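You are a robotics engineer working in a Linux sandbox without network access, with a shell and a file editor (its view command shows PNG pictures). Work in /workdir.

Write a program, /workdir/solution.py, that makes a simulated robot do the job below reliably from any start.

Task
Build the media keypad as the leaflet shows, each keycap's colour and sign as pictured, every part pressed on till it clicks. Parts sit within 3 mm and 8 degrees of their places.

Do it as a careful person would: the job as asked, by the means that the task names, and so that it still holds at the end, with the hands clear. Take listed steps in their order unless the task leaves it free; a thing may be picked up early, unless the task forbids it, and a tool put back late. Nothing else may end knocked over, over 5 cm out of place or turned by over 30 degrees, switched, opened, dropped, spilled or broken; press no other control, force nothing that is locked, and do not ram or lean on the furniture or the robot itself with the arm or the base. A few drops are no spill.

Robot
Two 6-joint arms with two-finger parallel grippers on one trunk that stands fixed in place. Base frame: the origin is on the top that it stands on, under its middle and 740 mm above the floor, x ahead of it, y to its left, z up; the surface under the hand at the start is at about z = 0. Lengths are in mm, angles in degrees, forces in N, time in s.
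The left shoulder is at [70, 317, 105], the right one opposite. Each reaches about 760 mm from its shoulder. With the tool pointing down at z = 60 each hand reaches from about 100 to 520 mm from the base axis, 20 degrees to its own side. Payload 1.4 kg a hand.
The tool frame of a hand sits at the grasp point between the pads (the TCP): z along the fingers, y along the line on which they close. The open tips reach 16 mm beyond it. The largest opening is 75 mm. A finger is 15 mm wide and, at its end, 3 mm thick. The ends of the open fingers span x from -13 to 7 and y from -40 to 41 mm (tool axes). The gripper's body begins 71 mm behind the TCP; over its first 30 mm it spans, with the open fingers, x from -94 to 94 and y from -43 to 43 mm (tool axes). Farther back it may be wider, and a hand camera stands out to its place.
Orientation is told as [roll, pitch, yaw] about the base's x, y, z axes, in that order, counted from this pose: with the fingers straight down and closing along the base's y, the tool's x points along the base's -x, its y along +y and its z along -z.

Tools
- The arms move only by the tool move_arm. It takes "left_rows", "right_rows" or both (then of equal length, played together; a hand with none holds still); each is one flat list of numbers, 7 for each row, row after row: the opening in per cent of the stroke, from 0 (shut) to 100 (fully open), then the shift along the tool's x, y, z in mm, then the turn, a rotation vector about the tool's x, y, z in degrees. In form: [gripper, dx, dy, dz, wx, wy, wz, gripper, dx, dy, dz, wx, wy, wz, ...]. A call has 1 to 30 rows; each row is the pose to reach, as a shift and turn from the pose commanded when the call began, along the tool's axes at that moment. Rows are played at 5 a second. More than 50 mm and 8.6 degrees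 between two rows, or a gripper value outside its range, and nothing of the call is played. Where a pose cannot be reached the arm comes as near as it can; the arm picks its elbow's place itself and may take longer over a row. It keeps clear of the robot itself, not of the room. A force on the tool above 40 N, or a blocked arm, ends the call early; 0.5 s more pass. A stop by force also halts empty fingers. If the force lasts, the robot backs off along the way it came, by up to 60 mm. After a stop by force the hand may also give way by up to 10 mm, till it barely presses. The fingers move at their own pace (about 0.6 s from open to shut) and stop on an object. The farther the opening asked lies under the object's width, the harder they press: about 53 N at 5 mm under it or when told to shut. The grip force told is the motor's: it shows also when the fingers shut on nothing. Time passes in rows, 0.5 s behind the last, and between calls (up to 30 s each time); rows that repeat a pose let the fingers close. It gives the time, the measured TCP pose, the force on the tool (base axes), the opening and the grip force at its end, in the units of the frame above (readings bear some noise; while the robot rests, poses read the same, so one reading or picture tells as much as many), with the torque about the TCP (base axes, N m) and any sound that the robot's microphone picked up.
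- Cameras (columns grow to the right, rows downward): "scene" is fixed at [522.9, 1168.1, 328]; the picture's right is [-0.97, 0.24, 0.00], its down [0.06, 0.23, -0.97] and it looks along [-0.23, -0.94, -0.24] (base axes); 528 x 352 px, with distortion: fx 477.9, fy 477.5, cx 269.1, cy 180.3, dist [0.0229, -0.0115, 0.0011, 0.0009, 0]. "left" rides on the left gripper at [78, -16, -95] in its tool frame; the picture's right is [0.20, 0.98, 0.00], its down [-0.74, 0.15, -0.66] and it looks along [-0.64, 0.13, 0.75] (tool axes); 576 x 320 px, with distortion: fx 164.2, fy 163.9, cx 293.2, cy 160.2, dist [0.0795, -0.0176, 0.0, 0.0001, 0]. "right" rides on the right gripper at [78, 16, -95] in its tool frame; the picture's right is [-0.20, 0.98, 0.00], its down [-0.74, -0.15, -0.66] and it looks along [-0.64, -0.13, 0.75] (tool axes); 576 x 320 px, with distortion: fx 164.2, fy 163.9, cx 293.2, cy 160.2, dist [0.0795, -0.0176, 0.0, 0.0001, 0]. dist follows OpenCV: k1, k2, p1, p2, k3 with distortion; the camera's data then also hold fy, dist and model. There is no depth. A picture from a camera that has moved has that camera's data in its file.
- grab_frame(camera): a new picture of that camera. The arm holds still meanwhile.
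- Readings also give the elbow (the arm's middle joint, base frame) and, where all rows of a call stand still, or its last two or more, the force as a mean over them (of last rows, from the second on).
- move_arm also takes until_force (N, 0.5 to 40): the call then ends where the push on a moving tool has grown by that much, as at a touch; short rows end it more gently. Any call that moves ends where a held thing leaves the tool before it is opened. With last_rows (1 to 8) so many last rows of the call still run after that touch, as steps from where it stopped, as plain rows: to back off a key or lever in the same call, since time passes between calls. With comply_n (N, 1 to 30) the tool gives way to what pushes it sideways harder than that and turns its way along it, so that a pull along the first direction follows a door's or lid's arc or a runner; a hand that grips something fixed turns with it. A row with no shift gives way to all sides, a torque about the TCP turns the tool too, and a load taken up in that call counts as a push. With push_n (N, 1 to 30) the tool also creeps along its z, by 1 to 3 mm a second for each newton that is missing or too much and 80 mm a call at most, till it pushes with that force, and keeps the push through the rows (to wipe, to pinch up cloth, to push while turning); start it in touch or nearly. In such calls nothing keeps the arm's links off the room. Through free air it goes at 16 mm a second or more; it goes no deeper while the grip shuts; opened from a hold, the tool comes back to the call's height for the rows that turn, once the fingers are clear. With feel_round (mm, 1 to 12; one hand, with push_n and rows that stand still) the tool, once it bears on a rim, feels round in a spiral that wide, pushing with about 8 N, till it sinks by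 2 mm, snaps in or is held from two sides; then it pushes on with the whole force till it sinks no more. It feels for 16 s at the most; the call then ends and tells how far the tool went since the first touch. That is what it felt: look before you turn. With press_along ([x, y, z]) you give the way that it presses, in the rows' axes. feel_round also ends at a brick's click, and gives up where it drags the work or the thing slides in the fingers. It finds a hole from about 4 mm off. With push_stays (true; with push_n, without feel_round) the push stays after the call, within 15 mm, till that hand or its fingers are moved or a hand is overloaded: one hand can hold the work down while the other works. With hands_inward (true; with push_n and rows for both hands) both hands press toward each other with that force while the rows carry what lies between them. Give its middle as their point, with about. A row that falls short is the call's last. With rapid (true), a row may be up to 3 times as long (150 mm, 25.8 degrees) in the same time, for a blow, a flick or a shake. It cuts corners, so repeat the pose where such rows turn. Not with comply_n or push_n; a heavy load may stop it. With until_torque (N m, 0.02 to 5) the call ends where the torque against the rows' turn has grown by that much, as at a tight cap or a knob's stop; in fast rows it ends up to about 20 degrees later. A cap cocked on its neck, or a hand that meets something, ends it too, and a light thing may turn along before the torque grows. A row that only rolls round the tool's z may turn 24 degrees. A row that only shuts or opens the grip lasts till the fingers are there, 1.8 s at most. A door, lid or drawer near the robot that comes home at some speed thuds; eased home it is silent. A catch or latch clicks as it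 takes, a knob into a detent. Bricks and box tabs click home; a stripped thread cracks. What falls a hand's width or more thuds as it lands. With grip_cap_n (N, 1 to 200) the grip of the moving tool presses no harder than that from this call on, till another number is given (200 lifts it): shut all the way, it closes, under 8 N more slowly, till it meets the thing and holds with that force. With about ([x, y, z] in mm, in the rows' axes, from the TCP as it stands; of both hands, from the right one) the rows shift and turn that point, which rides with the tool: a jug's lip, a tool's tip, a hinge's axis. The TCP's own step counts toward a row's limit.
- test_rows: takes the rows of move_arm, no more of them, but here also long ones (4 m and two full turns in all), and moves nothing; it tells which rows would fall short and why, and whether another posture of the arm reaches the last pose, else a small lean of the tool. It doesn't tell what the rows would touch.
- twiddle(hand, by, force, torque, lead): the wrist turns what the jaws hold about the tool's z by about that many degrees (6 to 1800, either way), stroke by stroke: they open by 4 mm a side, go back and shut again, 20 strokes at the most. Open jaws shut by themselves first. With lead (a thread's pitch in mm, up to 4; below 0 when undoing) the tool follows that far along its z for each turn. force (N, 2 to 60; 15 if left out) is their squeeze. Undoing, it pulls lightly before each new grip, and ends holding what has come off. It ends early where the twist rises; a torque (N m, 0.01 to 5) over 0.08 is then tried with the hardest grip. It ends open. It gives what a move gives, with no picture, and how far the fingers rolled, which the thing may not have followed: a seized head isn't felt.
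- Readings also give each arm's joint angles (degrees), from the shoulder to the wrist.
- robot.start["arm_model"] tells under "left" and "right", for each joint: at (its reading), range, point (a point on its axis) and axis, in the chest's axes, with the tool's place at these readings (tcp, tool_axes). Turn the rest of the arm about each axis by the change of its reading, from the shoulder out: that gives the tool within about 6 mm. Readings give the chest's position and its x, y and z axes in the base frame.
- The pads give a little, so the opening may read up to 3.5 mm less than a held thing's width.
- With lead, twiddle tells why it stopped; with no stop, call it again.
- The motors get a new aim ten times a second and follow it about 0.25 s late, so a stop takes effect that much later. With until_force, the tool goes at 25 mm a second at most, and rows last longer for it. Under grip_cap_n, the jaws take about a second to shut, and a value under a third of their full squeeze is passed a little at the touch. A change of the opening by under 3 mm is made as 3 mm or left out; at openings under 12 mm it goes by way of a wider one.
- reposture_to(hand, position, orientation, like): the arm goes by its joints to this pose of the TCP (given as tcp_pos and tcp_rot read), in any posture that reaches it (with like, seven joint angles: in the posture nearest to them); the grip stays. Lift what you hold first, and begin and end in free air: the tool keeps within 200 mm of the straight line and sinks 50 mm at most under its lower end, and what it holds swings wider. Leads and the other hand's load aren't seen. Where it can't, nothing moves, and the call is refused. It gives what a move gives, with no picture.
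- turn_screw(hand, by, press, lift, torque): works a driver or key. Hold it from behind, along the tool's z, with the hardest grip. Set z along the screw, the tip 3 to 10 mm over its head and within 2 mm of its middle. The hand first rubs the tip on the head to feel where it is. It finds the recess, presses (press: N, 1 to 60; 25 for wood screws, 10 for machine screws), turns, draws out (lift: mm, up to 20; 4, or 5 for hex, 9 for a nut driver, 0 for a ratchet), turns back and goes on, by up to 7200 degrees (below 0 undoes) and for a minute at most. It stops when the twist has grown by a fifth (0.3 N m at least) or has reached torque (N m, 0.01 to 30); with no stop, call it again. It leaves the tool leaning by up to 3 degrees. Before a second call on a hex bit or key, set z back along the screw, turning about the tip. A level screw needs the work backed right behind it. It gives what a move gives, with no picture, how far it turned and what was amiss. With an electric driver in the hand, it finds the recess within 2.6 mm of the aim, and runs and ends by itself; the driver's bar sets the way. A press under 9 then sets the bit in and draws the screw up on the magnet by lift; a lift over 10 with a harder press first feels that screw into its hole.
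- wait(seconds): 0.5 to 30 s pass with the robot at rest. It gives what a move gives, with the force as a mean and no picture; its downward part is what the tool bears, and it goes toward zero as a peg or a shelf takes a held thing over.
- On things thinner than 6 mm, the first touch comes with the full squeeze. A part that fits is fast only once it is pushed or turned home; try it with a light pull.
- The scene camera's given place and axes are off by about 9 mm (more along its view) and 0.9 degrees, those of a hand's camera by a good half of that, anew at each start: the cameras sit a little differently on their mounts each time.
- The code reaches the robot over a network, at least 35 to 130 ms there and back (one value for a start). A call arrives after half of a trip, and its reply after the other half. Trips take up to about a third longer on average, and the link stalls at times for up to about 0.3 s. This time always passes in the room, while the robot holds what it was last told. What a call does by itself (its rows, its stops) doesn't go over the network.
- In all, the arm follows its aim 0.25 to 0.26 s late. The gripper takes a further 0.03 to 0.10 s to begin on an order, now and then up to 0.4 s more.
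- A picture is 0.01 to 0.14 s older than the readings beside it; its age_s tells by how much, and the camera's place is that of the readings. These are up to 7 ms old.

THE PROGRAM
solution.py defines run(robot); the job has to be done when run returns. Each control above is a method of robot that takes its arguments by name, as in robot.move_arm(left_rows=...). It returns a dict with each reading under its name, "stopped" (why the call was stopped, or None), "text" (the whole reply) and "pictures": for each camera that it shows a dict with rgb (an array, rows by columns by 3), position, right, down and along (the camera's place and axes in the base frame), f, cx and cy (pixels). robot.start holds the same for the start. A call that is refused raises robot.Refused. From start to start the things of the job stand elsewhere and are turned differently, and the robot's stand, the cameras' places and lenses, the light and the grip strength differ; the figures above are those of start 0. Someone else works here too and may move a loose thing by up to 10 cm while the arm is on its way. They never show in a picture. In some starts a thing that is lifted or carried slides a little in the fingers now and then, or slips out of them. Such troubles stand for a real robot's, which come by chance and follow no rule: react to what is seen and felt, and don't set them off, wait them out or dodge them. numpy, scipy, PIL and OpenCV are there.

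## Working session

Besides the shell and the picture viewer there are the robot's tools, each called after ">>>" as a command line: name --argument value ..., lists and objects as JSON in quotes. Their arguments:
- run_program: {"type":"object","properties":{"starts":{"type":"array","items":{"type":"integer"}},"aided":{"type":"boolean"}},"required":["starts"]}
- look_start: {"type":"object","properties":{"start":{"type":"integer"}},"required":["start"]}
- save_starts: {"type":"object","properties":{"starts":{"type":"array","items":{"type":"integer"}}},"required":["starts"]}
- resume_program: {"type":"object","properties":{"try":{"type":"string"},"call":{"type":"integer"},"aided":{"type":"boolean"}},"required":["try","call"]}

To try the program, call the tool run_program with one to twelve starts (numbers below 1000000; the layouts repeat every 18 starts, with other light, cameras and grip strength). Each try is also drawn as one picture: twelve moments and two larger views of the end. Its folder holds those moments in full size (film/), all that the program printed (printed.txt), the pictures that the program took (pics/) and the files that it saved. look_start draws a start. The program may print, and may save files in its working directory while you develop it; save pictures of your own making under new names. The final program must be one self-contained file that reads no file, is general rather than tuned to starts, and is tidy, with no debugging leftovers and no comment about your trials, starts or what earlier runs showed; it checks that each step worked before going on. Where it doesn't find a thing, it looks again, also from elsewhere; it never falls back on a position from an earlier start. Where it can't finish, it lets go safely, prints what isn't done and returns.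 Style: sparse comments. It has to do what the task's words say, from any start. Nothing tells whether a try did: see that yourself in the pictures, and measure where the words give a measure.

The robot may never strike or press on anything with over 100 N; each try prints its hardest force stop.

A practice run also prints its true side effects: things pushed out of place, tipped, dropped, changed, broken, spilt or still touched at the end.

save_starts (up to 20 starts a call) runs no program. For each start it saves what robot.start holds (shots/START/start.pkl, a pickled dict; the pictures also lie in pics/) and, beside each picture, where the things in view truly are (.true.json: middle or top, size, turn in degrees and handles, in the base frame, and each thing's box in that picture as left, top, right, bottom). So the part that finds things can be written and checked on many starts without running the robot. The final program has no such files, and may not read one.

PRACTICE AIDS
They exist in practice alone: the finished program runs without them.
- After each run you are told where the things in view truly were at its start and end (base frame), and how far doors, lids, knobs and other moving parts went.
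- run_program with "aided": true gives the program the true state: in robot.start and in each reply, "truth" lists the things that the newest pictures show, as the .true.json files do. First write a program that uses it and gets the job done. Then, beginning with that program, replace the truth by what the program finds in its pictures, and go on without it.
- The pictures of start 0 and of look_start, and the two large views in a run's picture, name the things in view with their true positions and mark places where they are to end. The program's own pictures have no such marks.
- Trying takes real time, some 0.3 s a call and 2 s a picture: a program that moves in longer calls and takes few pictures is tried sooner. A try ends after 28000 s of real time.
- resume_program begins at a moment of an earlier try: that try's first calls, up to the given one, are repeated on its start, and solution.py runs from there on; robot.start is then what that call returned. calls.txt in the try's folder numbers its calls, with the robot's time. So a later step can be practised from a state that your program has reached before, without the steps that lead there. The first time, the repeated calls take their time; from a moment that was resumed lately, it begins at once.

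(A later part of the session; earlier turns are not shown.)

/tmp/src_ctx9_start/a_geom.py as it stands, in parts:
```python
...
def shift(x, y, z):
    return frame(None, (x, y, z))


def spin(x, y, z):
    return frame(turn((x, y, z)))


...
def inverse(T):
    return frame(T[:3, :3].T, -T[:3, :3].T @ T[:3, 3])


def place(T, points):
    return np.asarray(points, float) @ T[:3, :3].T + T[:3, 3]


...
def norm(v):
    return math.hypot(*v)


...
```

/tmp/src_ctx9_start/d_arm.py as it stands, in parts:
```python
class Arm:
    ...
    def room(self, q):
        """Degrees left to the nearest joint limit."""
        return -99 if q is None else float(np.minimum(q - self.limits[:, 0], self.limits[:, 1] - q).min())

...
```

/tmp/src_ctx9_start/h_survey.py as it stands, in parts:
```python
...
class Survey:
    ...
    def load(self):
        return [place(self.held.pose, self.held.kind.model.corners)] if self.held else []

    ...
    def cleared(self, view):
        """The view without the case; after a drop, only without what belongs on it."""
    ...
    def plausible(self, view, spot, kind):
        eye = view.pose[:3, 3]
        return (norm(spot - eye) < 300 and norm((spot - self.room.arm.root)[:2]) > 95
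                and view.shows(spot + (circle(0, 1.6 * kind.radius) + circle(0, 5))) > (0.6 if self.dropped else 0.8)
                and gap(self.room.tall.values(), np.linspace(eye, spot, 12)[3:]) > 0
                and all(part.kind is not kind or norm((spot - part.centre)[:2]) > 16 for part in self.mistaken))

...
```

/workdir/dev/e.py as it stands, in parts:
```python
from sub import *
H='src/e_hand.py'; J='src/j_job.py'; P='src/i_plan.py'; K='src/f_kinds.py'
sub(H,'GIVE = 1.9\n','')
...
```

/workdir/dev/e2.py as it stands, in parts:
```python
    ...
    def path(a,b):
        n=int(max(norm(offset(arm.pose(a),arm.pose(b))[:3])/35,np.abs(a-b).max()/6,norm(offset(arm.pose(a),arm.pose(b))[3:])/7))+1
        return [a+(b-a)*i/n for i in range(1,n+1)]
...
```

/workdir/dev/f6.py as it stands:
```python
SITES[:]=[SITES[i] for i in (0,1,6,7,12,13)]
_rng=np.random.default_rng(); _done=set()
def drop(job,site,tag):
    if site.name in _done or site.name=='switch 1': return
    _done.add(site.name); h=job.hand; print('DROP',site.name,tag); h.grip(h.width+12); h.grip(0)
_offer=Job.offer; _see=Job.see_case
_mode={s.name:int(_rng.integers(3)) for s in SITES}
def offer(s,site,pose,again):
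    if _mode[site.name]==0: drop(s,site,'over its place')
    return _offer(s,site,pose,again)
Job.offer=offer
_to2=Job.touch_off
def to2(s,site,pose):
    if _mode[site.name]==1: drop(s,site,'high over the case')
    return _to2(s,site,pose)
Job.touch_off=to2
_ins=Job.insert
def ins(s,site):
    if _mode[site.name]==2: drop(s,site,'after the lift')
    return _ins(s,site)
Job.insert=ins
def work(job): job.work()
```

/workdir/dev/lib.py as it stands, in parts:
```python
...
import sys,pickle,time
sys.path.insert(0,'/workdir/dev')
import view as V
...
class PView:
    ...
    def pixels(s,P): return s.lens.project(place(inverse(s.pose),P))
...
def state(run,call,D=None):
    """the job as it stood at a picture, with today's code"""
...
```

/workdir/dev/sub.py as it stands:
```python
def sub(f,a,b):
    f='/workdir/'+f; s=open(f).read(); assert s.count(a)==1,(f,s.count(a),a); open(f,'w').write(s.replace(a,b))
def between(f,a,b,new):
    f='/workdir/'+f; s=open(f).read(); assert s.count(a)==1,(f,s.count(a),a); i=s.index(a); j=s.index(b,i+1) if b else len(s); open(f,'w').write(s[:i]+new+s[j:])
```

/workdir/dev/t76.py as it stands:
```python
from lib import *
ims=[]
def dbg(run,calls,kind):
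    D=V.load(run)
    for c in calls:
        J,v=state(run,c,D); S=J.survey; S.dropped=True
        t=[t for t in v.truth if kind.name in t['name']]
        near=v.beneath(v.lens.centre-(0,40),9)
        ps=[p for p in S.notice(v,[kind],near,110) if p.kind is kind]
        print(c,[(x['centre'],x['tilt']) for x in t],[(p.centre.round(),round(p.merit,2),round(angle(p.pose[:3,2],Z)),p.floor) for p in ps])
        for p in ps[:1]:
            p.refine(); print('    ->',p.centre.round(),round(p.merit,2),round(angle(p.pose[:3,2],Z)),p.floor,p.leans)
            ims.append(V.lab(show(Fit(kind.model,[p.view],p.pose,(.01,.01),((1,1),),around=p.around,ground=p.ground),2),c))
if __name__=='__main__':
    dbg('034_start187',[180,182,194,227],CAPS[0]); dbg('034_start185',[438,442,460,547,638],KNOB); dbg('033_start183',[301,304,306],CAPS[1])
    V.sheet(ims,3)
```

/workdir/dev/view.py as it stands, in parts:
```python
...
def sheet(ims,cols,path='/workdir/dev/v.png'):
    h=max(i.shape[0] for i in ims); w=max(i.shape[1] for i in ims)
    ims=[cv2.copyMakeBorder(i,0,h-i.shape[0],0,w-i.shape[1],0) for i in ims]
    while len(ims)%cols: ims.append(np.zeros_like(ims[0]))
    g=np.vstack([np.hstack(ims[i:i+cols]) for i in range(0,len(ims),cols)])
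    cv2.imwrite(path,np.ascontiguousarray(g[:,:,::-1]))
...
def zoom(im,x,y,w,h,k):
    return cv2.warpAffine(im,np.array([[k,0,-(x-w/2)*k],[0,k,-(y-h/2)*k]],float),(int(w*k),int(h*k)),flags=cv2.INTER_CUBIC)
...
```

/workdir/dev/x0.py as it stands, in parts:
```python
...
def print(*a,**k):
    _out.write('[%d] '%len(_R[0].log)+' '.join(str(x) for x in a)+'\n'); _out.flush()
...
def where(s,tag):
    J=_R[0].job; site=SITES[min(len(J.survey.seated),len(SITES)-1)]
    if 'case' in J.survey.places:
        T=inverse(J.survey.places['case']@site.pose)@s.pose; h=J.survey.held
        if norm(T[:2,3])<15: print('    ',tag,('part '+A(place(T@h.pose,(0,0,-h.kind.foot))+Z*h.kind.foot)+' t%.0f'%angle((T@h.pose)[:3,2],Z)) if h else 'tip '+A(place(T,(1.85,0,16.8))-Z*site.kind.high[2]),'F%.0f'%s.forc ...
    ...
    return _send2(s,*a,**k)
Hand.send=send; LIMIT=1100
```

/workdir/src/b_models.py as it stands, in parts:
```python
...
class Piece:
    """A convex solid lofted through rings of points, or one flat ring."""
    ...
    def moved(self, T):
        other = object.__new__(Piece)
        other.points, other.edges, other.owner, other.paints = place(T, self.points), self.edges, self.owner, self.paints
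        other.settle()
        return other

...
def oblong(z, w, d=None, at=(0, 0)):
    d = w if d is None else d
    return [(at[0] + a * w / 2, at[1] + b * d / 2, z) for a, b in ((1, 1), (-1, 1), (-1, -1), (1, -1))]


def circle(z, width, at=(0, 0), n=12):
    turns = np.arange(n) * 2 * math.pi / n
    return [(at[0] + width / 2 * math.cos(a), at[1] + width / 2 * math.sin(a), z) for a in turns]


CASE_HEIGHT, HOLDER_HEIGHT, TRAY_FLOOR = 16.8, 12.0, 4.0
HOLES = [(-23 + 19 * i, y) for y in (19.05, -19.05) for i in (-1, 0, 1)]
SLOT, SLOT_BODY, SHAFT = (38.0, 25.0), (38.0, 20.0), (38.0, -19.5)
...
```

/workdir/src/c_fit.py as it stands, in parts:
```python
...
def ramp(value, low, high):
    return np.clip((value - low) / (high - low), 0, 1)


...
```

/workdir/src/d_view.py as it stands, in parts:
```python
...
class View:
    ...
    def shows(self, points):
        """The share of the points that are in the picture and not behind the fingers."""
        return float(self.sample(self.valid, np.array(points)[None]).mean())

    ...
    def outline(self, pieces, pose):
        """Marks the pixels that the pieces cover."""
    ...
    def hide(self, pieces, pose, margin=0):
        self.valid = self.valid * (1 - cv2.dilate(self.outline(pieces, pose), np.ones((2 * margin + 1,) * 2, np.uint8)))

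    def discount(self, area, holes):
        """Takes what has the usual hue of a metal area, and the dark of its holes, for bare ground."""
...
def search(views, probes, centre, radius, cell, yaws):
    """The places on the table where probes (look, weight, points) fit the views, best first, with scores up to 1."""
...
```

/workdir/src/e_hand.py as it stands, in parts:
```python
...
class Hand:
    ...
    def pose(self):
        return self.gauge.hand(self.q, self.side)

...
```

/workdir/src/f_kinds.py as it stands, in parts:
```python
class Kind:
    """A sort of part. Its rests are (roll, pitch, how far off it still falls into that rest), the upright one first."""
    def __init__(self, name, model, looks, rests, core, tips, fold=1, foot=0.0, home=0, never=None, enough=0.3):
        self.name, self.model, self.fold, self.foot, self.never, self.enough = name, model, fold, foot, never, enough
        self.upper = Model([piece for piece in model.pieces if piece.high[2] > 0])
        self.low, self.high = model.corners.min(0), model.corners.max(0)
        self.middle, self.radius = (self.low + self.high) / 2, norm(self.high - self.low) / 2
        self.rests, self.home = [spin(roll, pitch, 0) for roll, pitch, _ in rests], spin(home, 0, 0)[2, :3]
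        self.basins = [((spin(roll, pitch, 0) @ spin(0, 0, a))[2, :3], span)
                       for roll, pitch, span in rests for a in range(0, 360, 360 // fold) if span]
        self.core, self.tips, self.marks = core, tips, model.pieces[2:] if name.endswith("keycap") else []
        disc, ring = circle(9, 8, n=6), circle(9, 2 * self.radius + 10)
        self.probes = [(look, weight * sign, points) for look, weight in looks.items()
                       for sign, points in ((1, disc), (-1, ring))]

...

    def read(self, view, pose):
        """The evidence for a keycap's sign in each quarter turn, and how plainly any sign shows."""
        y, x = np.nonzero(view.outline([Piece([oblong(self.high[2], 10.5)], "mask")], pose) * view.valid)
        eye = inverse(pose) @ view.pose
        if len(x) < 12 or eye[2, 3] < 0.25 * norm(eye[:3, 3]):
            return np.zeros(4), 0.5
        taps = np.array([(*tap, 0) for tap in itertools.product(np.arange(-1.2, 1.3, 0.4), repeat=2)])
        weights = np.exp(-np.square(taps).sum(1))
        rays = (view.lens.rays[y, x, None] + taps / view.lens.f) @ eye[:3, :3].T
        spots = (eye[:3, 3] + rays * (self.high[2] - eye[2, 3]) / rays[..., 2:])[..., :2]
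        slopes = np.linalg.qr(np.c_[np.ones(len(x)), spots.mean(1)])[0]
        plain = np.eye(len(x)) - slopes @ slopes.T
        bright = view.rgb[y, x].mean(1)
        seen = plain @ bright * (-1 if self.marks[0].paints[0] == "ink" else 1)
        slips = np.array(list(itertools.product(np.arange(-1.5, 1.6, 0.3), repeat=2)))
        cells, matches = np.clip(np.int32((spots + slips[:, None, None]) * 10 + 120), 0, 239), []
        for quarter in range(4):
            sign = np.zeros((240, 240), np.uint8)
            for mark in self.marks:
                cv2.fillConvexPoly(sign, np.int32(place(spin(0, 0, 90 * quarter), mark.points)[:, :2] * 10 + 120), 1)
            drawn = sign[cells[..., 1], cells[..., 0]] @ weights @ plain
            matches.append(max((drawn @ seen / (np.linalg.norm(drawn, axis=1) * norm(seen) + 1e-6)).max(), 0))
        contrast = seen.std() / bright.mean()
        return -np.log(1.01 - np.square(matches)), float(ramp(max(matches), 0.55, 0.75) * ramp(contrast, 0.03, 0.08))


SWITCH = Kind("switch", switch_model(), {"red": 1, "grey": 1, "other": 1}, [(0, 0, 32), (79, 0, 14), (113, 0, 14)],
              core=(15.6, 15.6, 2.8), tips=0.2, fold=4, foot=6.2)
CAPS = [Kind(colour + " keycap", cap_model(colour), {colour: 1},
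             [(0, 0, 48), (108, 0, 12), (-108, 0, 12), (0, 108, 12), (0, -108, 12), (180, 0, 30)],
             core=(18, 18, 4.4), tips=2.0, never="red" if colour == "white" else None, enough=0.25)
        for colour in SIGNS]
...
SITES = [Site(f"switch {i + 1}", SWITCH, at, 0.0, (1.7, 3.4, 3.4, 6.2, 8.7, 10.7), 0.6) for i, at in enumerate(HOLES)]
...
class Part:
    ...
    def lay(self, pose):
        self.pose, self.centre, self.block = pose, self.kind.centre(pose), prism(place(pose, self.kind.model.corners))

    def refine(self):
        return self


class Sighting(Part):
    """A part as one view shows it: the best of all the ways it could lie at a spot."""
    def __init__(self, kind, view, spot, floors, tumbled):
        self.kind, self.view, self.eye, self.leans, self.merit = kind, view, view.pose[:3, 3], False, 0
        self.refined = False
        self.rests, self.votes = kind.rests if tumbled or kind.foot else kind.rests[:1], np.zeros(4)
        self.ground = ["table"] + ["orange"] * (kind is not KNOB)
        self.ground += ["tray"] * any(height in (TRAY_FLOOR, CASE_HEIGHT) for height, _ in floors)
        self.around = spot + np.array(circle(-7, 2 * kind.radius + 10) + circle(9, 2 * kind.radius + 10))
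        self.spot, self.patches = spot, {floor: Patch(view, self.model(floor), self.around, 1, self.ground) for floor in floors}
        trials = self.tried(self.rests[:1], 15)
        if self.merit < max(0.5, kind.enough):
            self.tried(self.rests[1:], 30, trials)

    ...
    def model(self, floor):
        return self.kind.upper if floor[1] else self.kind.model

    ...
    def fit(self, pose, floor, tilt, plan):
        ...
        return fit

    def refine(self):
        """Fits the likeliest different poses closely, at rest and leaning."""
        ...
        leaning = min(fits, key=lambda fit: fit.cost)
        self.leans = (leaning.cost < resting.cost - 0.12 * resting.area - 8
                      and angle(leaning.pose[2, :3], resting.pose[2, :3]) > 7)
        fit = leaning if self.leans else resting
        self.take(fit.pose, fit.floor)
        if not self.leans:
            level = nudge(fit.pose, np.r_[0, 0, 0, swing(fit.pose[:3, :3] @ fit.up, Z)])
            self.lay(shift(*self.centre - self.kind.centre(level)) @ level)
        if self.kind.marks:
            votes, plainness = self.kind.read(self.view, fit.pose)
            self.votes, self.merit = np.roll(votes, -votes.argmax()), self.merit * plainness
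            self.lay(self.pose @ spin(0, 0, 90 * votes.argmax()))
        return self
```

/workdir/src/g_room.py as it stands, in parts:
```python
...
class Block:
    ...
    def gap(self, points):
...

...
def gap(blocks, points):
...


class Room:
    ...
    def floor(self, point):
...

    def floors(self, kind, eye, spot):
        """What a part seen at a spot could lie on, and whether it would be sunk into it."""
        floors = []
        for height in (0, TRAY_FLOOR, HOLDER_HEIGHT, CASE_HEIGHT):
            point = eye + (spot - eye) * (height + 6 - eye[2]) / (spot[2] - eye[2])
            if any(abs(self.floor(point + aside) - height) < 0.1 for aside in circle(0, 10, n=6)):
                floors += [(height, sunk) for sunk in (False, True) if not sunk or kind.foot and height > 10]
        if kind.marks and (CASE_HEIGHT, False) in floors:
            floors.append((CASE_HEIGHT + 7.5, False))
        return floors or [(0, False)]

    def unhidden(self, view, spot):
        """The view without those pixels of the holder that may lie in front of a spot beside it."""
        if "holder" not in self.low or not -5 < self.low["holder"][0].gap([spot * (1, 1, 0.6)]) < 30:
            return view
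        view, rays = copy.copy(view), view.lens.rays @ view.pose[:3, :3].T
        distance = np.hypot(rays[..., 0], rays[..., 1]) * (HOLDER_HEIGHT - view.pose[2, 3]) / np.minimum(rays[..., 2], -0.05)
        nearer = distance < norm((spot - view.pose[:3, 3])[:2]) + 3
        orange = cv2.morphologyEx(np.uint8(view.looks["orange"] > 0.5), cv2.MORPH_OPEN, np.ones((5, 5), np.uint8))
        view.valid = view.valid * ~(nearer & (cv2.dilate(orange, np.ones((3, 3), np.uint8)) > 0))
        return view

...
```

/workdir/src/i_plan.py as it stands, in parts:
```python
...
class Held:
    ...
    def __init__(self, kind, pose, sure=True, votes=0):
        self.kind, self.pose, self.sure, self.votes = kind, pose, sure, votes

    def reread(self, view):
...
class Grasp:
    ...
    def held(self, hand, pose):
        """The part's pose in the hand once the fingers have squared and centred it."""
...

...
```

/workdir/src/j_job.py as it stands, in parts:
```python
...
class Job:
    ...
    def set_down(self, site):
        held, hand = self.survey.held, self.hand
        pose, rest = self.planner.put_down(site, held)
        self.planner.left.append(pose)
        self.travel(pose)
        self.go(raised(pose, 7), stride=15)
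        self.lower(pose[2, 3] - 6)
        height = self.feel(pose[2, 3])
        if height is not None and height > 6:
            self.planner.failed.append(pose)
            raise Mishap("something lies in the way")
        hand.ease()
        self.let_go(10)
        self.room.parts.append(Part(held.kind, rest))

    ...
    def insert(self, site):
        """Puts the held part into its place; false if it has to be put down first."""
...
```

```bash
cd /workdir && cat > /tmp/e6.py <<'E'
import sys; sys.path.insert(0,'/workdir/dev')
from sub import *
J='src/j_job.py'; K='src/f_kinds.py'; P='src/i_plan.py'
between(K,'    def read(self, view, pose):','SWITCH = Kind(','''    def match(self, view, pose, signs):
        """How well each of some signs fits the part's top, from 0 to 1, and the top's contrast; None if it is hidden."""
        y, x = np.nonzero(view.outline([Piece([oblong(self.high[2], 0.58 * self.core[0])], "mask")], pose) * view.valid)
        eye = inverse(pose) @ view.pose
        if len(x) < 12 or eye[2, 3] < 0.25 * norm(eye[:3, 3]):
            return None
        taps = np.array([(*tap, 0) for tap in itertools.product(np.arange(-1.2, 1.3, 0.4), repeat=2)])
        weights = np.exp(-np.square(taps).sum(1))
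        rays = (view.lens.rays[y, x, None] + taps / view.lens.f) @ eye[:3, :3].T
        spots = (eye[:3, 3] + rays * (self.high[2] - eye[2, 3]) / rays[..., 2:])[..., :2]
        slopes = np.linalg.qr(np.c_[np.ones(len(x)), spots.mean(1)])[0]
        plain = np.eye(len(x)) - slopes @ slopes.T
        bright = view.rgb[y, x].mean(1)
        seen = plain @ bright
        slips = np.array(list(itertools.product(np.arange(-1.5, 1.6, 0.3), repeat=2)))
        cells, matches = np.clip(np.int32((spots + slips[:, None, None]) * 10 + 120), 0, 239), []
        for sign in signs:
            canvas = np.zeros((240, 240), np.int8)
            for mark in sign:
                cv2.fillConvexPoly(canvas, np.int32(mark.points[:, :2] * 10 + 120), -1 if mark.paints[0] == "ink" else 1)
            drawn = canvas[cells[..., 1], cells[..., 0]] @ weights @ plain
            matches.append(max((drawn @ seen / (np.linalg.norm(drawn, axis=1) * norm(seen) + 1e-6)).max(), 0))
        return np.array(matches), seen.std() / bright.mean()

    def read(self, view, pose):
        """The evidence for a keycap's sign in each quarter turn, and how plainly any sign shows."""
        matches, contrast = self.match(view, pose, self.signs) or (np.zeros(4), None)
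        plainness = 0.5 if contrast is None else ramp(matches.max(), 0.55, 0.75) * ramp(contrast, 0.03, 0.08)
        return np.log(1.01 / (1.01 - matches ** 2)), float(plainness)

    def righted(self, view, pose):
        """The pose of a keycap or the knob with that face up which shows: the top, or the one with the socket."""
        flip = shift(*self.middle) @ spin(180, 0, 0) @ shift(*-self.middle)
        upright = pose if pose[2, 2] > 0 else pose @ flip
        seen = self.match(view, upright, [self.model.pieces[1:2]] + self.signs)
        if seen is None:
            return pose
        matches, contrast = seen
        return upright @ flip if matches[0] > max(0.55, *matches[1:]) and contrast > 0.08 else upright


''')
sub(K,'''        disc, ring = circle(9, 8, n=6)''','''        self.signs = [[mark.moved(spin(0, 0, a)) for mark in self.marks] for a in range(0, 360, 90)]
        disc, ring = circle(9, 8, n=6)''')
sub(K,'''        if self.kind.marks:
            votes, plainness = self.kind.read(self.view, fit.pose)
''','''        if not self.kind.foot and len(self.rests) > 1 and abs(self.pose[2, 2]) > 0.8:
            self.lay(self.kind.righted(self.view, self.pose))
        if self.kind.marks:
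            votes, plainness = self.kind.read(self.view, self.pose)
''')
sub(J,'''        if height is not None and height > 6:
            self.planner.failed.append(pose)
''','''        if height is not None and height > 6 and not held.baulked:
            held.baulked = True
            self.planner.failed.append(pose)
''')
sub(P,'''        self.kind, self.pose, self.sure, self.votes = kind, pose, sure, votes
''','''        self.kind, self.pose, self.sure, self.votes, self.baulked = kind, pose, sure, votes, False
''')
E
python /tmp/e6.py; cd dev; python t76.py; cat > t77.py <<'E'
from lib import *
D=V.load('033_start183'); ims=[]
for c in (301,304,306):
    J,v=state('033_start183',c,D); S=J.survey; S.seated=[SITES[0],SITES[1],SITES[6]]; S.dropped=True
    SIT=SITES[:]; SITES[:]=[SIT[i] for i in (0,1,6,7,12,13)]
    near=place(S.places['case']@SITES[3].pose,(0,0,5)); w=S.cleared(v); k=CAPS[1]
    for sc,p in itertools.islice(search([w],k.probes,near,55,2.5,[0]),2):
        spot=p[:3,3]+9*Z; s=Sighting(k,w,spot,S.room.floors(k,v.pose[:3,3],spot),True)
        print(c,round(sc,2),spot.round(),near.round(),S.plausible(w,spot,k),w.shows(spot + (circle(0, 1.6 * k.radius) + circle(0, 5))),s.merit,s.floor,s.refine().merit)
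    u=v.pixels(near); ims+=[V.zoom(x.clip(0,255).astype(np.uint8),u[0],u[1],100,80,3)[::-1,::-1] for x in (v.rgb,w.rgb*w.valid[...,None],np.dstack([w.looks['green'],w.looks['table'],w.looks['tray']])*255)]
    SITES[:]=SIT
V.sheet(ims,3)
E
python t77.py
```

```text
180 [([361.0, 317.0, 22.0], 160)] [(array([342., 317.,  29.]), np.float64(0.65), 0, (24.3, False))]
    -> [344. 317.  22.] 0.34 180 (16.8, False) False
182 [([361.0, 317.0, 22.0], 160)] []
194 [([361.0, 317.0, 22.0], 160)] [(array([344., 318.,  22.]), np.float64(0.33), 180, (16.8, False))]
    -> [344. 318.  22.] 0.14 180 (16.8, False) False
227 [([361.0, 317.0, 22.0], 160)] []
438 [([272.0, 350.0, 28.0], 90)] [(array([261., 352.,  28.]), np.float64(0.79), 90, (16.8, False))]
    -> [260. 352.  28.] 0.77 90 (16.8, False) False
442 [([272.0, 350.0, 28.0], 90)] [(array([261., 353.,  28.]), np.float64(0.76), 90, (16.8, False))]
    -> [261. 353.  28.] 0.77 90 (16.8, False) False
460 [] [(array([334., 429.,   7.]), np.float64(0.85), 0, (0, False))]
    -> [334. 428.   8.] 0.82 180 (0, False) False
547 [] [(array([332., 427.,   7.]), np.float64(0.85), 0, (0, False))]
    -> [332. 427.   8.] 0.84 180 (0, False) False
638 [] [(array([330., 424.,   7.]), np.float64(0.83), 0, (0, False))]
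    -> [331. 423.   7.] 0.8 180 (0, False) False
301 [([382.0, 259.0, 28.0], 0)] []
304 [([382.0, 259.0, 28.0], 0)] []
306 [([382.0, 259.0, 28.0], 0)] []
301 0.92 [387. 266.   9.] [372. 271.  29.] True 0.8307291865348816 -0.4039794717291688 (16.8, False) -0.06679061314219072
301 0.73 [422. 306.   9.] [372. 271.  29.] False 0.3572998046875 -0.07401630433939275 (0, False) -0.05016680817745368
304 0.89 [377. 266.   9.] [372. 271.  29.] True 0.90234375 -0.13055142173091205 (16.8, False) -0.3828248318968933
304 0.71 [407. 266.   9.] [372. 271.  29.] False 0.0840657576918602 -0.18273235945232227 (24.3, False) -0.2426063441434712
306 0.88 [375. 271.   9.] [372. 271.  29.] True 0.9166666865348816 -0.17283417560635575 (24.3, False) -0.23656323241502425
306 0.7 [402. 268.   9.] [372. 271.  29.] False 0.0807291641831398 -0.16858477676816747 (24.3, False) -0.14116866129412756
```

View /workdir/dev/v.png

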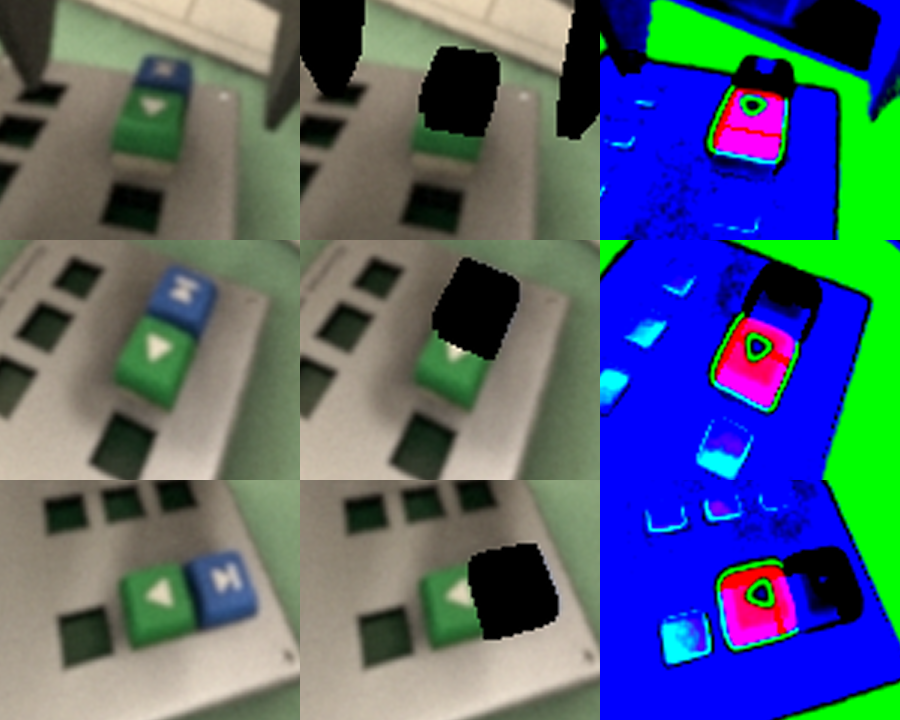

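```bash
cd /workdir && cat > /tmp/e7.py <<'E'
import sys; sys.path.insert(0,'/workdir/dev')
from sub import *
S='src/h_survey.py'
between(S,'    def cleared(self, view):','    def plausible(','''    def cleared(self, view):
        """The view without the case; after a drop, only without what belongs on it."""
        view, case, count = copy.copy(view), self.places["case"], len(self.seated)
        body = [Piece([oblong(-CASE_HEIGHT, 128, 88), oblong(0, 128, 88)], "mask")]
        if not self.dropped:
            view.hide(sum((site.pieces for site in self.seated), body), case, 1)
            return view
        valid, colour = view.valid, SITES[count].kind.name.split()[0]
        view.hide(sum((site.pieces for site in self.seated if site.at != SITES[count].at), []), case, 1)
        if colour in ("blue", "green", "purple", "yellow"):
            own = cv2.morphologyEx(np.uint8(view.looks[colour] > 0.5), cv2.MORPH_CLOSE, np.ones((11, 11), np.uint8))
            view.valid = np.where(own, valid, view.valid)
        holes = [Piece([oblong(0, 16, at=at)], "hole") for at in HOLES[count:]] + [Piece([oblong(0, 14, 6, SLOT)], "hole")]
        view.discount(view.outline(body, case), view.outline(holes, case))
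        view.discount(view.outline([Piece([oblong(0, 230, 130), oblong(9, 230, 130)], "mask")], self.places["tray"]), 0)
        return view

''')
E
python /tmp/e7.py; cd dev; sed -i 's/S.seated=\[SITES\[0\],SITES\[1\],SITES\[6\]\]/S.seated=SITES[:7]/; s/SITES\[:\]=\[SIT\[i\] for i in (0,1,6,7,12,13)\]/pass/; s/SITES\[3\].pose/SITES[7].pose/' t77.py; python t77.py; sed -i 's/S.dropped=True/S.dropped=True; S.seated=SITES[:[s.kind for s in SITES].index(kind)]/' t76.py; python t76.py | head -7; sed -n 150,175p ../src/c_fit.py
```

```text
301 0.89 [390. 263.   9.] [372. 271.  29.] True 0.98046875 0.4489396151257102 (16.8, False) 0.5125617717820385
301 0.77 [362. 273.   9.] [372. 271.  29.] False 0.1134440079331398 0.016045412400182146 (24.3, False) 0.05156761310825491
304 0.8 [377. 268.   9.] [372. 271.  29.] True 1.0 0.5783265250333403 (16.8, False) 0.6238785465317537
304 0.75 [355. 281.   9.] [372. 271.  29.] False 0.2643229067325592 -0.3041343557075522 (24.3, False) -0.017293123509127983
306 0.81 [382. 268.   9.] [372. 271.  29.] True 0.85986328125 0.6019333248436868 (16.8, False) 0.5946182035142571
306 0.75 [352. 281.   9.] [372. 271.  29.] False 0.3072916567325592 -0.32505505815088 (16.8, False) -0.11618193681298941
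180 [([361.0, 317.0, 22.0], 160)] [(array([342., 317.,  29.]), np.float64(0.8), 0, (24.3, False))]
    -> [341. 316.  29.] 0.4 180 (24.3, False) False
182 [([361.0, 317.0, 22.0], 160)] [(array([344., 319.,  22.]), np.float64(0.76), 0, (16.8, False))]
    -> [344. 318.  22.] 0.41 180 (16.8, False) False
194 [([361.0, 317.0, 22.0], 160)] [(array([343., 316.,  29.]), np.float64(0.72), 0, (24.3, False))]
    -> [344. 318.  22.] 0.41 180 (16.8, False) False
227 [([361.0, 317.0, 22.0], 160)] [(array([342., 318.,  22.]), np.float64(0.76), 0, (16.8, False))]
            if w:
                suits = cv2.copyMakeBorder(self.suits(name), *[reach] * 4, cv2.BORDER_CONSTANT)
                scores += cv2.matchTemplate(suits[y:y + h + 2 * reach, x:x + w + 2 * reach], share[y:y + h, x:x + w], cv2.TM_CCORR)
        return scores.max(), (np.array(np.unravel_index(scores.argmax(), scores.shape)[::-1]) - reach) * self.scale

    def merit(self, pose):
        """How well the model's colours suit, less what stands out around it."""
        covered = 1 - self.draw(pose)[1]
        rim = (blur(covered, 3.0) > 0.03) & (blur(covered, 1.0) < 0.03) & self.valid
        return self.slide(pose, 0)[0] / ((covered * (0.3 + 0.7 * self.valid)).sum() + 5) - (1 - self.bare)[rim].sum() / (rim.sum() + 1)

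    def equations(self, pose, soft):
        misfit, weight, drawn, depth, clear = self.compare(pose)
        error = (misfit ** 2).sum(2) / soft ** 2
        self.cost = float((weight * np.log1p(np.minimum(error, 8))).sum() + self.strain / soft ** 2)
        self.area = float(self.inside.sum())
        self.misfit = math.sqrt(float(np.minimum(error, 8)[self.inside].sum()) / max(self.area, 1)) * soft
        gu, gv = (cv2.Sobel(drawn, cv2.CV_32F, a, 1 - a, ksize=1, scale=0.5) for a in (1, 0))
        use = (clear < 0.98) & (weight > 0) & ((gu ** 2 + gv ** 2).sum(2) > 4)
        rays, near = self.rays[use], np.clip(depth[use], 1e-3, 0.05)[:, None]
        R, p = self.view.pose[:3, :3], self.view.pose[:3, 3]
        arm = (rays / near) @ R.T + p - pose[:3, 3]
        rates = []
        for axis in (0, 1):
            pull = (R[:, axis] - rays[:, axis:axis + 1] * R[:, 2]) * near * self.view.lens.f / self.scale
            rates.append(np.hstack([pull, np.radians(cross(arm, pull))]))
```

```bash
cd /workdir && cat > /tmp/e8.py <<'E'
import sys; sys.path.insert(0,'/workdir/dev')
from sub import *
G='src/g_room.py'; K='src/f_kinds.py'
between(G,'        floors = []\n','    def unhidden(','''        def over(height):
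            return eye + (spot - eye) * (height + 6 - eye[2]) / (spot[2] - eye[2])

        for fitted in self.low["case"][:1:-1]:
            height = 2 * fitted.half[2] - 2.5
            if fitted.gap([over(height) * (1, 1, 0.5)]) < -1:
                return [(height, False)]
        floors = []
        for height in (0, TRAY_FLOOR, HOLDER_HEIGHT, CASE_HEIGHT):
            if any(abs(self.floor(over(height) + aside) - height) < 0.1 for aside in circle(0, 10, n=6)):
                floors += [(height, sunk) for sunk in (False, True) if not sunk or kind.foot and height > 10]
        return floors or [(0, False)]

''')
sub(K,'any(height in (TRAY_FLOOR, CASE_HEIGHT) for height, _ in floors)','any(height not in (0, HOLDER_HEIGHT) for height, _ in floors)')
E
python /tmp/e8.py; sed -i 's/int(_rng.integers(3))/int(_rng.choice([0,1,1,2,2]))/; s/h.grip(h.width+12); h.grip(0)/h.grip(h.width+22); h.stay(2); h.grip(0)/' dev/f6.py; dev/mk.sh f6; sed -i 's/LIMIT=1100/LIMIT=1300/' dev/x0.py; dev/mk.sh f6
```

```text
(no output)
```

>>> run_program --starts '[189,190,191,192]' --aided true

```text
start 189: the program ran to its end; ended at 1213 s after 677 calls; force stops 0; side effects: none; picture: runs/035_start189/film.png
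truly, at the start (base frame, mm): keypad case middle [353.0, 360.0, 14.0], turned 129.0 degrees; key switch middle [586.0, 518.0, 8.0], turned -116.0 degrees; key switch middle [604.0, 433.0, 8.0], turned -32.0 degrees; key switch middle [625.0, 500.0, 8.0], turned -107.0 degrees; key switch middle [469.0, 406.0, 8.0], turned -109.0 degrees; key switch middle [496.0, 382.0, 8.0], turned 135.0 degrees; key switch middle [421.0, 451.0, 8.0], turned 86.0 degrees; blue keycap middle [206.0, 215.0, 9.0], turned -129.0 degrees; green keycap middle [274.0, 222.0, 9.0], turned -129.0 degrees; purple keycap middle [176.0, 178.0, 9.0], turned -129.0 degrees; yellow keycap middle [213.0, 148.0, 9.0], turned -129.0 degrees; red keycap middle [237.0, 252.0, 9.0], turned -129.0 degrees; white keycap middle [244.0, 185.0, 9.0], turned -129.0 degrees; display module middle [500.0, 497.0, 14.0], turned -121.0 degrees; copper knob middle [163.0, 124.0, 12.0], turned -129.0 degrees; keycap tray middle [210.0, 181.0, 5.0], turned -129.0 degrees
truly, at the end (base frame, mm): keypad case middle [352.0, 360.0, 14.0], turned 130.0 degrees; key switch middle [352.0, 330.0, 19.0], turned 40.0 degrees; key switch middle [604.0, 433.0, 8.0], turned -32.0 degrees; key switch middle [625.0, 500.0, 8.0], turned -107.0 degrees; key switch middle [286.0, 473.0, 8.0], turned 28.0 degrees; key switch middle [421.0, 451.0, 8.0], turned 86.0 degrees; blue keycap middle [364.0, 315.0, 28.0], turned 129.0 degrees; green keycap middle [352.0, 330.0, 28.0], turned 130.0 degrees; purple keycap middle [176.0, 178.0, 9.0], turned -129.0 degrees; yellow keycap middle [213.0, 148.0, 9.0], turned -129.0 degrees; red keycap middle [237.0, 252.0, 9.0], turned -129.0 degrees; white keycap middle [244.0, 185.0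, 9.0], turned -129.0 degrees; display module middle [313.0, 376.0, 19.0], turned 128.0 degrees; copper knob middle [343.0, 402.0, 25.0], turned -97.0 degrees; switch holder middle [532.0, 560.0, 6.0], turned -122.0 degrees; keycap tray middle [210.0, 181.0, 5.0], turned -129.0 degrees

start 190: the program ran to its end; ended at 980 s after 533 calls; force stops 0; side effects: none; picture: runs/035_start190/film.png
truly, at the start (base frame, mm): keypad case middle [310.0, 305.0, 14.0], turned 58.0 degrees; key switch middle [523.0, 409.0, 9.0], turned 115.0 degrees; key switch middle [576.0, 416.0, 8.0], turned -81.0 degrees; key switch middle [496.0, 434.0, 14.0], turned -135.0 degrees; key switch middle [530.0, 536.0, 14.0], turned -135.0 degrees; key switch middle [383.0, 450.0, 8.0], turned -150.0 degrees; key switch middle [430.0, 362.0, 8.0], turned -105.0 degrees; blue keycap middle [177.0, 176.0, 9.0], turned -130.0 degrees; green keycap middle [245.0, 181.0, 9.0], turned -130.0 degrees; purple keycap middle [146.0, 139.0, 9.0], turned -130.0 degrees; yellow keycap middle [182.0, 108.0, 9.0], turned -130.0 degrees; red keycap middle [208.0, 213.0, 9.0], turned -130.0 degrees; white keycap middle [214.0, 145.0, 9.0], turned -130.0 degrees; display module middle [579.0, 544.0, 9.0], turned 72.0 degrees; copper knob middle [132.0, 86.0, 12.0], turned -130.0 degrees; keypad leaflet middle [462.0, 0.0, 133.0], turned -137.0 degrees
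truly, at the end (base frame, mm): keypad case middle [309.0, 305.0, 14.0], turned 58.0 degrees; key switch middle [523.0, 410.0, 8.0], turned 116.0 degrees; key switch middle [576.0, 416.0, 8.0], turned -81.0 degrees; key switch middle [530.0, 536.0, 14.0], turned -135.0 degrees; key switch middle [435.0, 363.0, 8.0], turned -104.0 degrees; blue keycap middle [271.0, 279.0, 28.0], turned 58.0 degrees; green keycap middle [281.0, 296.0, 28.0], turned 57.0 degrees; purple keycap middle [146.0, 139.0, 9.0], turned -130.0 degrees; yellow keycap middle [183.0, 108.0, 9.0], turned -130.0 degrees; display module middle [312.0, 348.0, 19.0], turned 58.0 degrees; copper knob middle [346.0, 327.0, 25.0], turned -147.0 degrees; switch holder middle [495.0, 467.0, 6.0], turned -135.0 degrees; keycap tray middle [180.0, 142.0, 5.0], turned -130.0 degrees; keypad leaflet middle [462.0, 0.0, 133.0], turned -137.0 degrees; yellow polishing cloth middle [766.0, 380.0, 18.0], its own corners [[804.0, 313.0, 1.0], [874.0, 362.0, 7.0], [690.0, 423.0, 1.0], [671.0, 297.0, 1.0]], 29% lying open

start 191: the program ran to its end; ended at 807 s after 413 calls; force stops 0; side effects: none; picture: runs/035_start191/film.png
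truly, at the start (base frame, mm): keypad case middle [386.0, 308.0, 14.0], turned -94.0 degrees; key switch middle [639.0, 525.0, 8.0], turned 156.0 degrees; key switch middle [620.0, 458.0, 8.0], turned -77.0 degrees; key switch middle [577.0, 414.0, 8.0], turned 1.0 degrees; key switch middle [517.0, 585.0, 8.0], turned 158.0 degrees; key switch middle [447.0, 515.0, 8.0], turned 81.0 degrees; key switch middle [467.0, 403.0, 8.0], turned -44.0 degrees; blue keycap middle [184.0, 231.0, 9.0], turned -131.0 degrees; green keycap middle [252.0, 235.0, 9.0], turned -131.0 degrees; purple keycap middle [153.0, 194.0, 9.0], turned -131.0 degrees; yellow keycap middle [189.0, 163.0, 9.0], turned -131.0 degrees; red keycap middle [216.0, 267.0, 9.0], turned -131.0 degrees; white keycap middle [220.0, 199.0, 9.0], turned -131.0 degrees; display module middle [402.0, 456.0, 6.0], turned -60.0 degrees; copper knob middle [138.0, 141.0, 12.0], turned -131.0 degrees; switch holder middle [530.0, 502.0, 6.0], turned -135.0 degrees
truly, at the end (base frame, mm): keypad case middle [384.0, 308.0, 14.0], turned -96.0 degrees; key switch middle [639.0, 525.0, 8.0], turned 156.0 degrees; key switch middle [620.0, 458.0, 8.0], turned -77.0 degrees; key switch middle [405.0, 329.0, 19.0], turned 84.0 degrees; key switch middle [517.0, 585.0, 8.0], turned 158.0 degrees; key switch middle [468.0, 526.0, 8.0], turned -29.0 degrees; blue keycap middle [407.0, 348.0, 28.0], turned -97.0 degrees; green keycap middle [405.0, 329.0, 28.0], turned -96.0 degrees; red keycap middle [213.0, 268.0, 9.0], turned -131.0 degrees; display module middle [400.0, 268.0, 20.0], turned -96.0 degrees; copper knob middle [360.0, 272.0, 25.0], turned -167.0 degrees; keycap tray middle [184.0, 198.0, 5.0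], turned -131.0 degrees; keypad leaflet middle [525.0, 40.0, 133.0], turned -137.0 degrees; switch holder middle [530.0, 502.0, 6.0], turned -135.0 degrees

start 192: the program ran to its end; ended at 918 s after 478 calls; force stops 0; side effects: none; picture: runs/035_start192/film.png
truly, at the start (base frame, mm): keypad case middle [390.0, 297.0, 14.0], turned -43.0 degrees; key switch middle [606.0, 482.0, 8.0], turned 6.0 degrees; key switch middle [568.0, 407.0, 8.0], turned -165.0 degrees; key switch middle [513.0, 398.0, 8.0], turned 64.0 degrees; key switch middle [402.0, 468.0, 8.0], turned -146.0 degrees; key switch middle [375.0, 443.0, 8.0], turned -155.0 degrees; key switch middle [516.0, 579.0, 8.0], turned 154.0 degrees; blue keycap middle [156.0, 198.0, 9.0], turned -133.0 degrees; green keycap middle [224.0, 201.0, 9.0], turned -133.0 degrees; purple keycap middle [124.0, 163.0, 9.0], turned -133.0 degrees; yellow keycap middle [159.0, 130.0, 9.0], turned -133.0 degrees; red keycap middle [189.0, 233.0, 9.0], turned -133.0 degrees; white keycap middle [192.0, 165.0, 9.0], turned -133.0 degrees; display module middle [449.0, 500.0, 11.0], turned -11.0 degrees; copper knob middle [108.0, 110.0, 12.0], turned -133.0 degrees; keypad leaflet middle [455.0, 65.0, 133.0], turned -127.0 degrees
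truly, at the end (base frame, mm): keypad case middle [389.0, 297.0, 14.0], turned -43.0 degrees; key switch middle [606.0, 482.0, 8.0], turned 6.0 degrees; key switch middle [568.0, 407.0, 8.0], turned -165.0 degrees; key switch middle [513.0, 398.0, 8.0], turned 64.0 degrees; key switch middle [386.0, 327.0, 19.0], turned 46.0 degrees; key switch middle [372.0, 340.0, 19.0], turned 47.0 degrees; key switch middle [516.0, 579.0, 8.0], turned 154.0 degrees; blue keycap middle [372.0, 340.0, 28.0], turned -43.0 degrees; green keycap middle [386.0, 327.0, 28.0], turned -44.0 degrees; purple keycap middle [124.0, 163.0, 9.0], turned -133.0 degrees; yellow keycap middle [159.0, 130.0, 9.0], turned -133.0 degrees; red keycap middle [189.0, 233.0, 9.0], turned -133.0 degrees; white keycap middle [192.0, 165.0, 9.0], turned -133.0 degrees; display module middle [431.0, 286.0, 19.0], turned -43.0 degrees; copper knob middle [404.0, 257.0, 25.0], turned 177.0 degrees; keypad leaflet middle [455.0, 65.0, 133.0], turned -127.0 degrees
```

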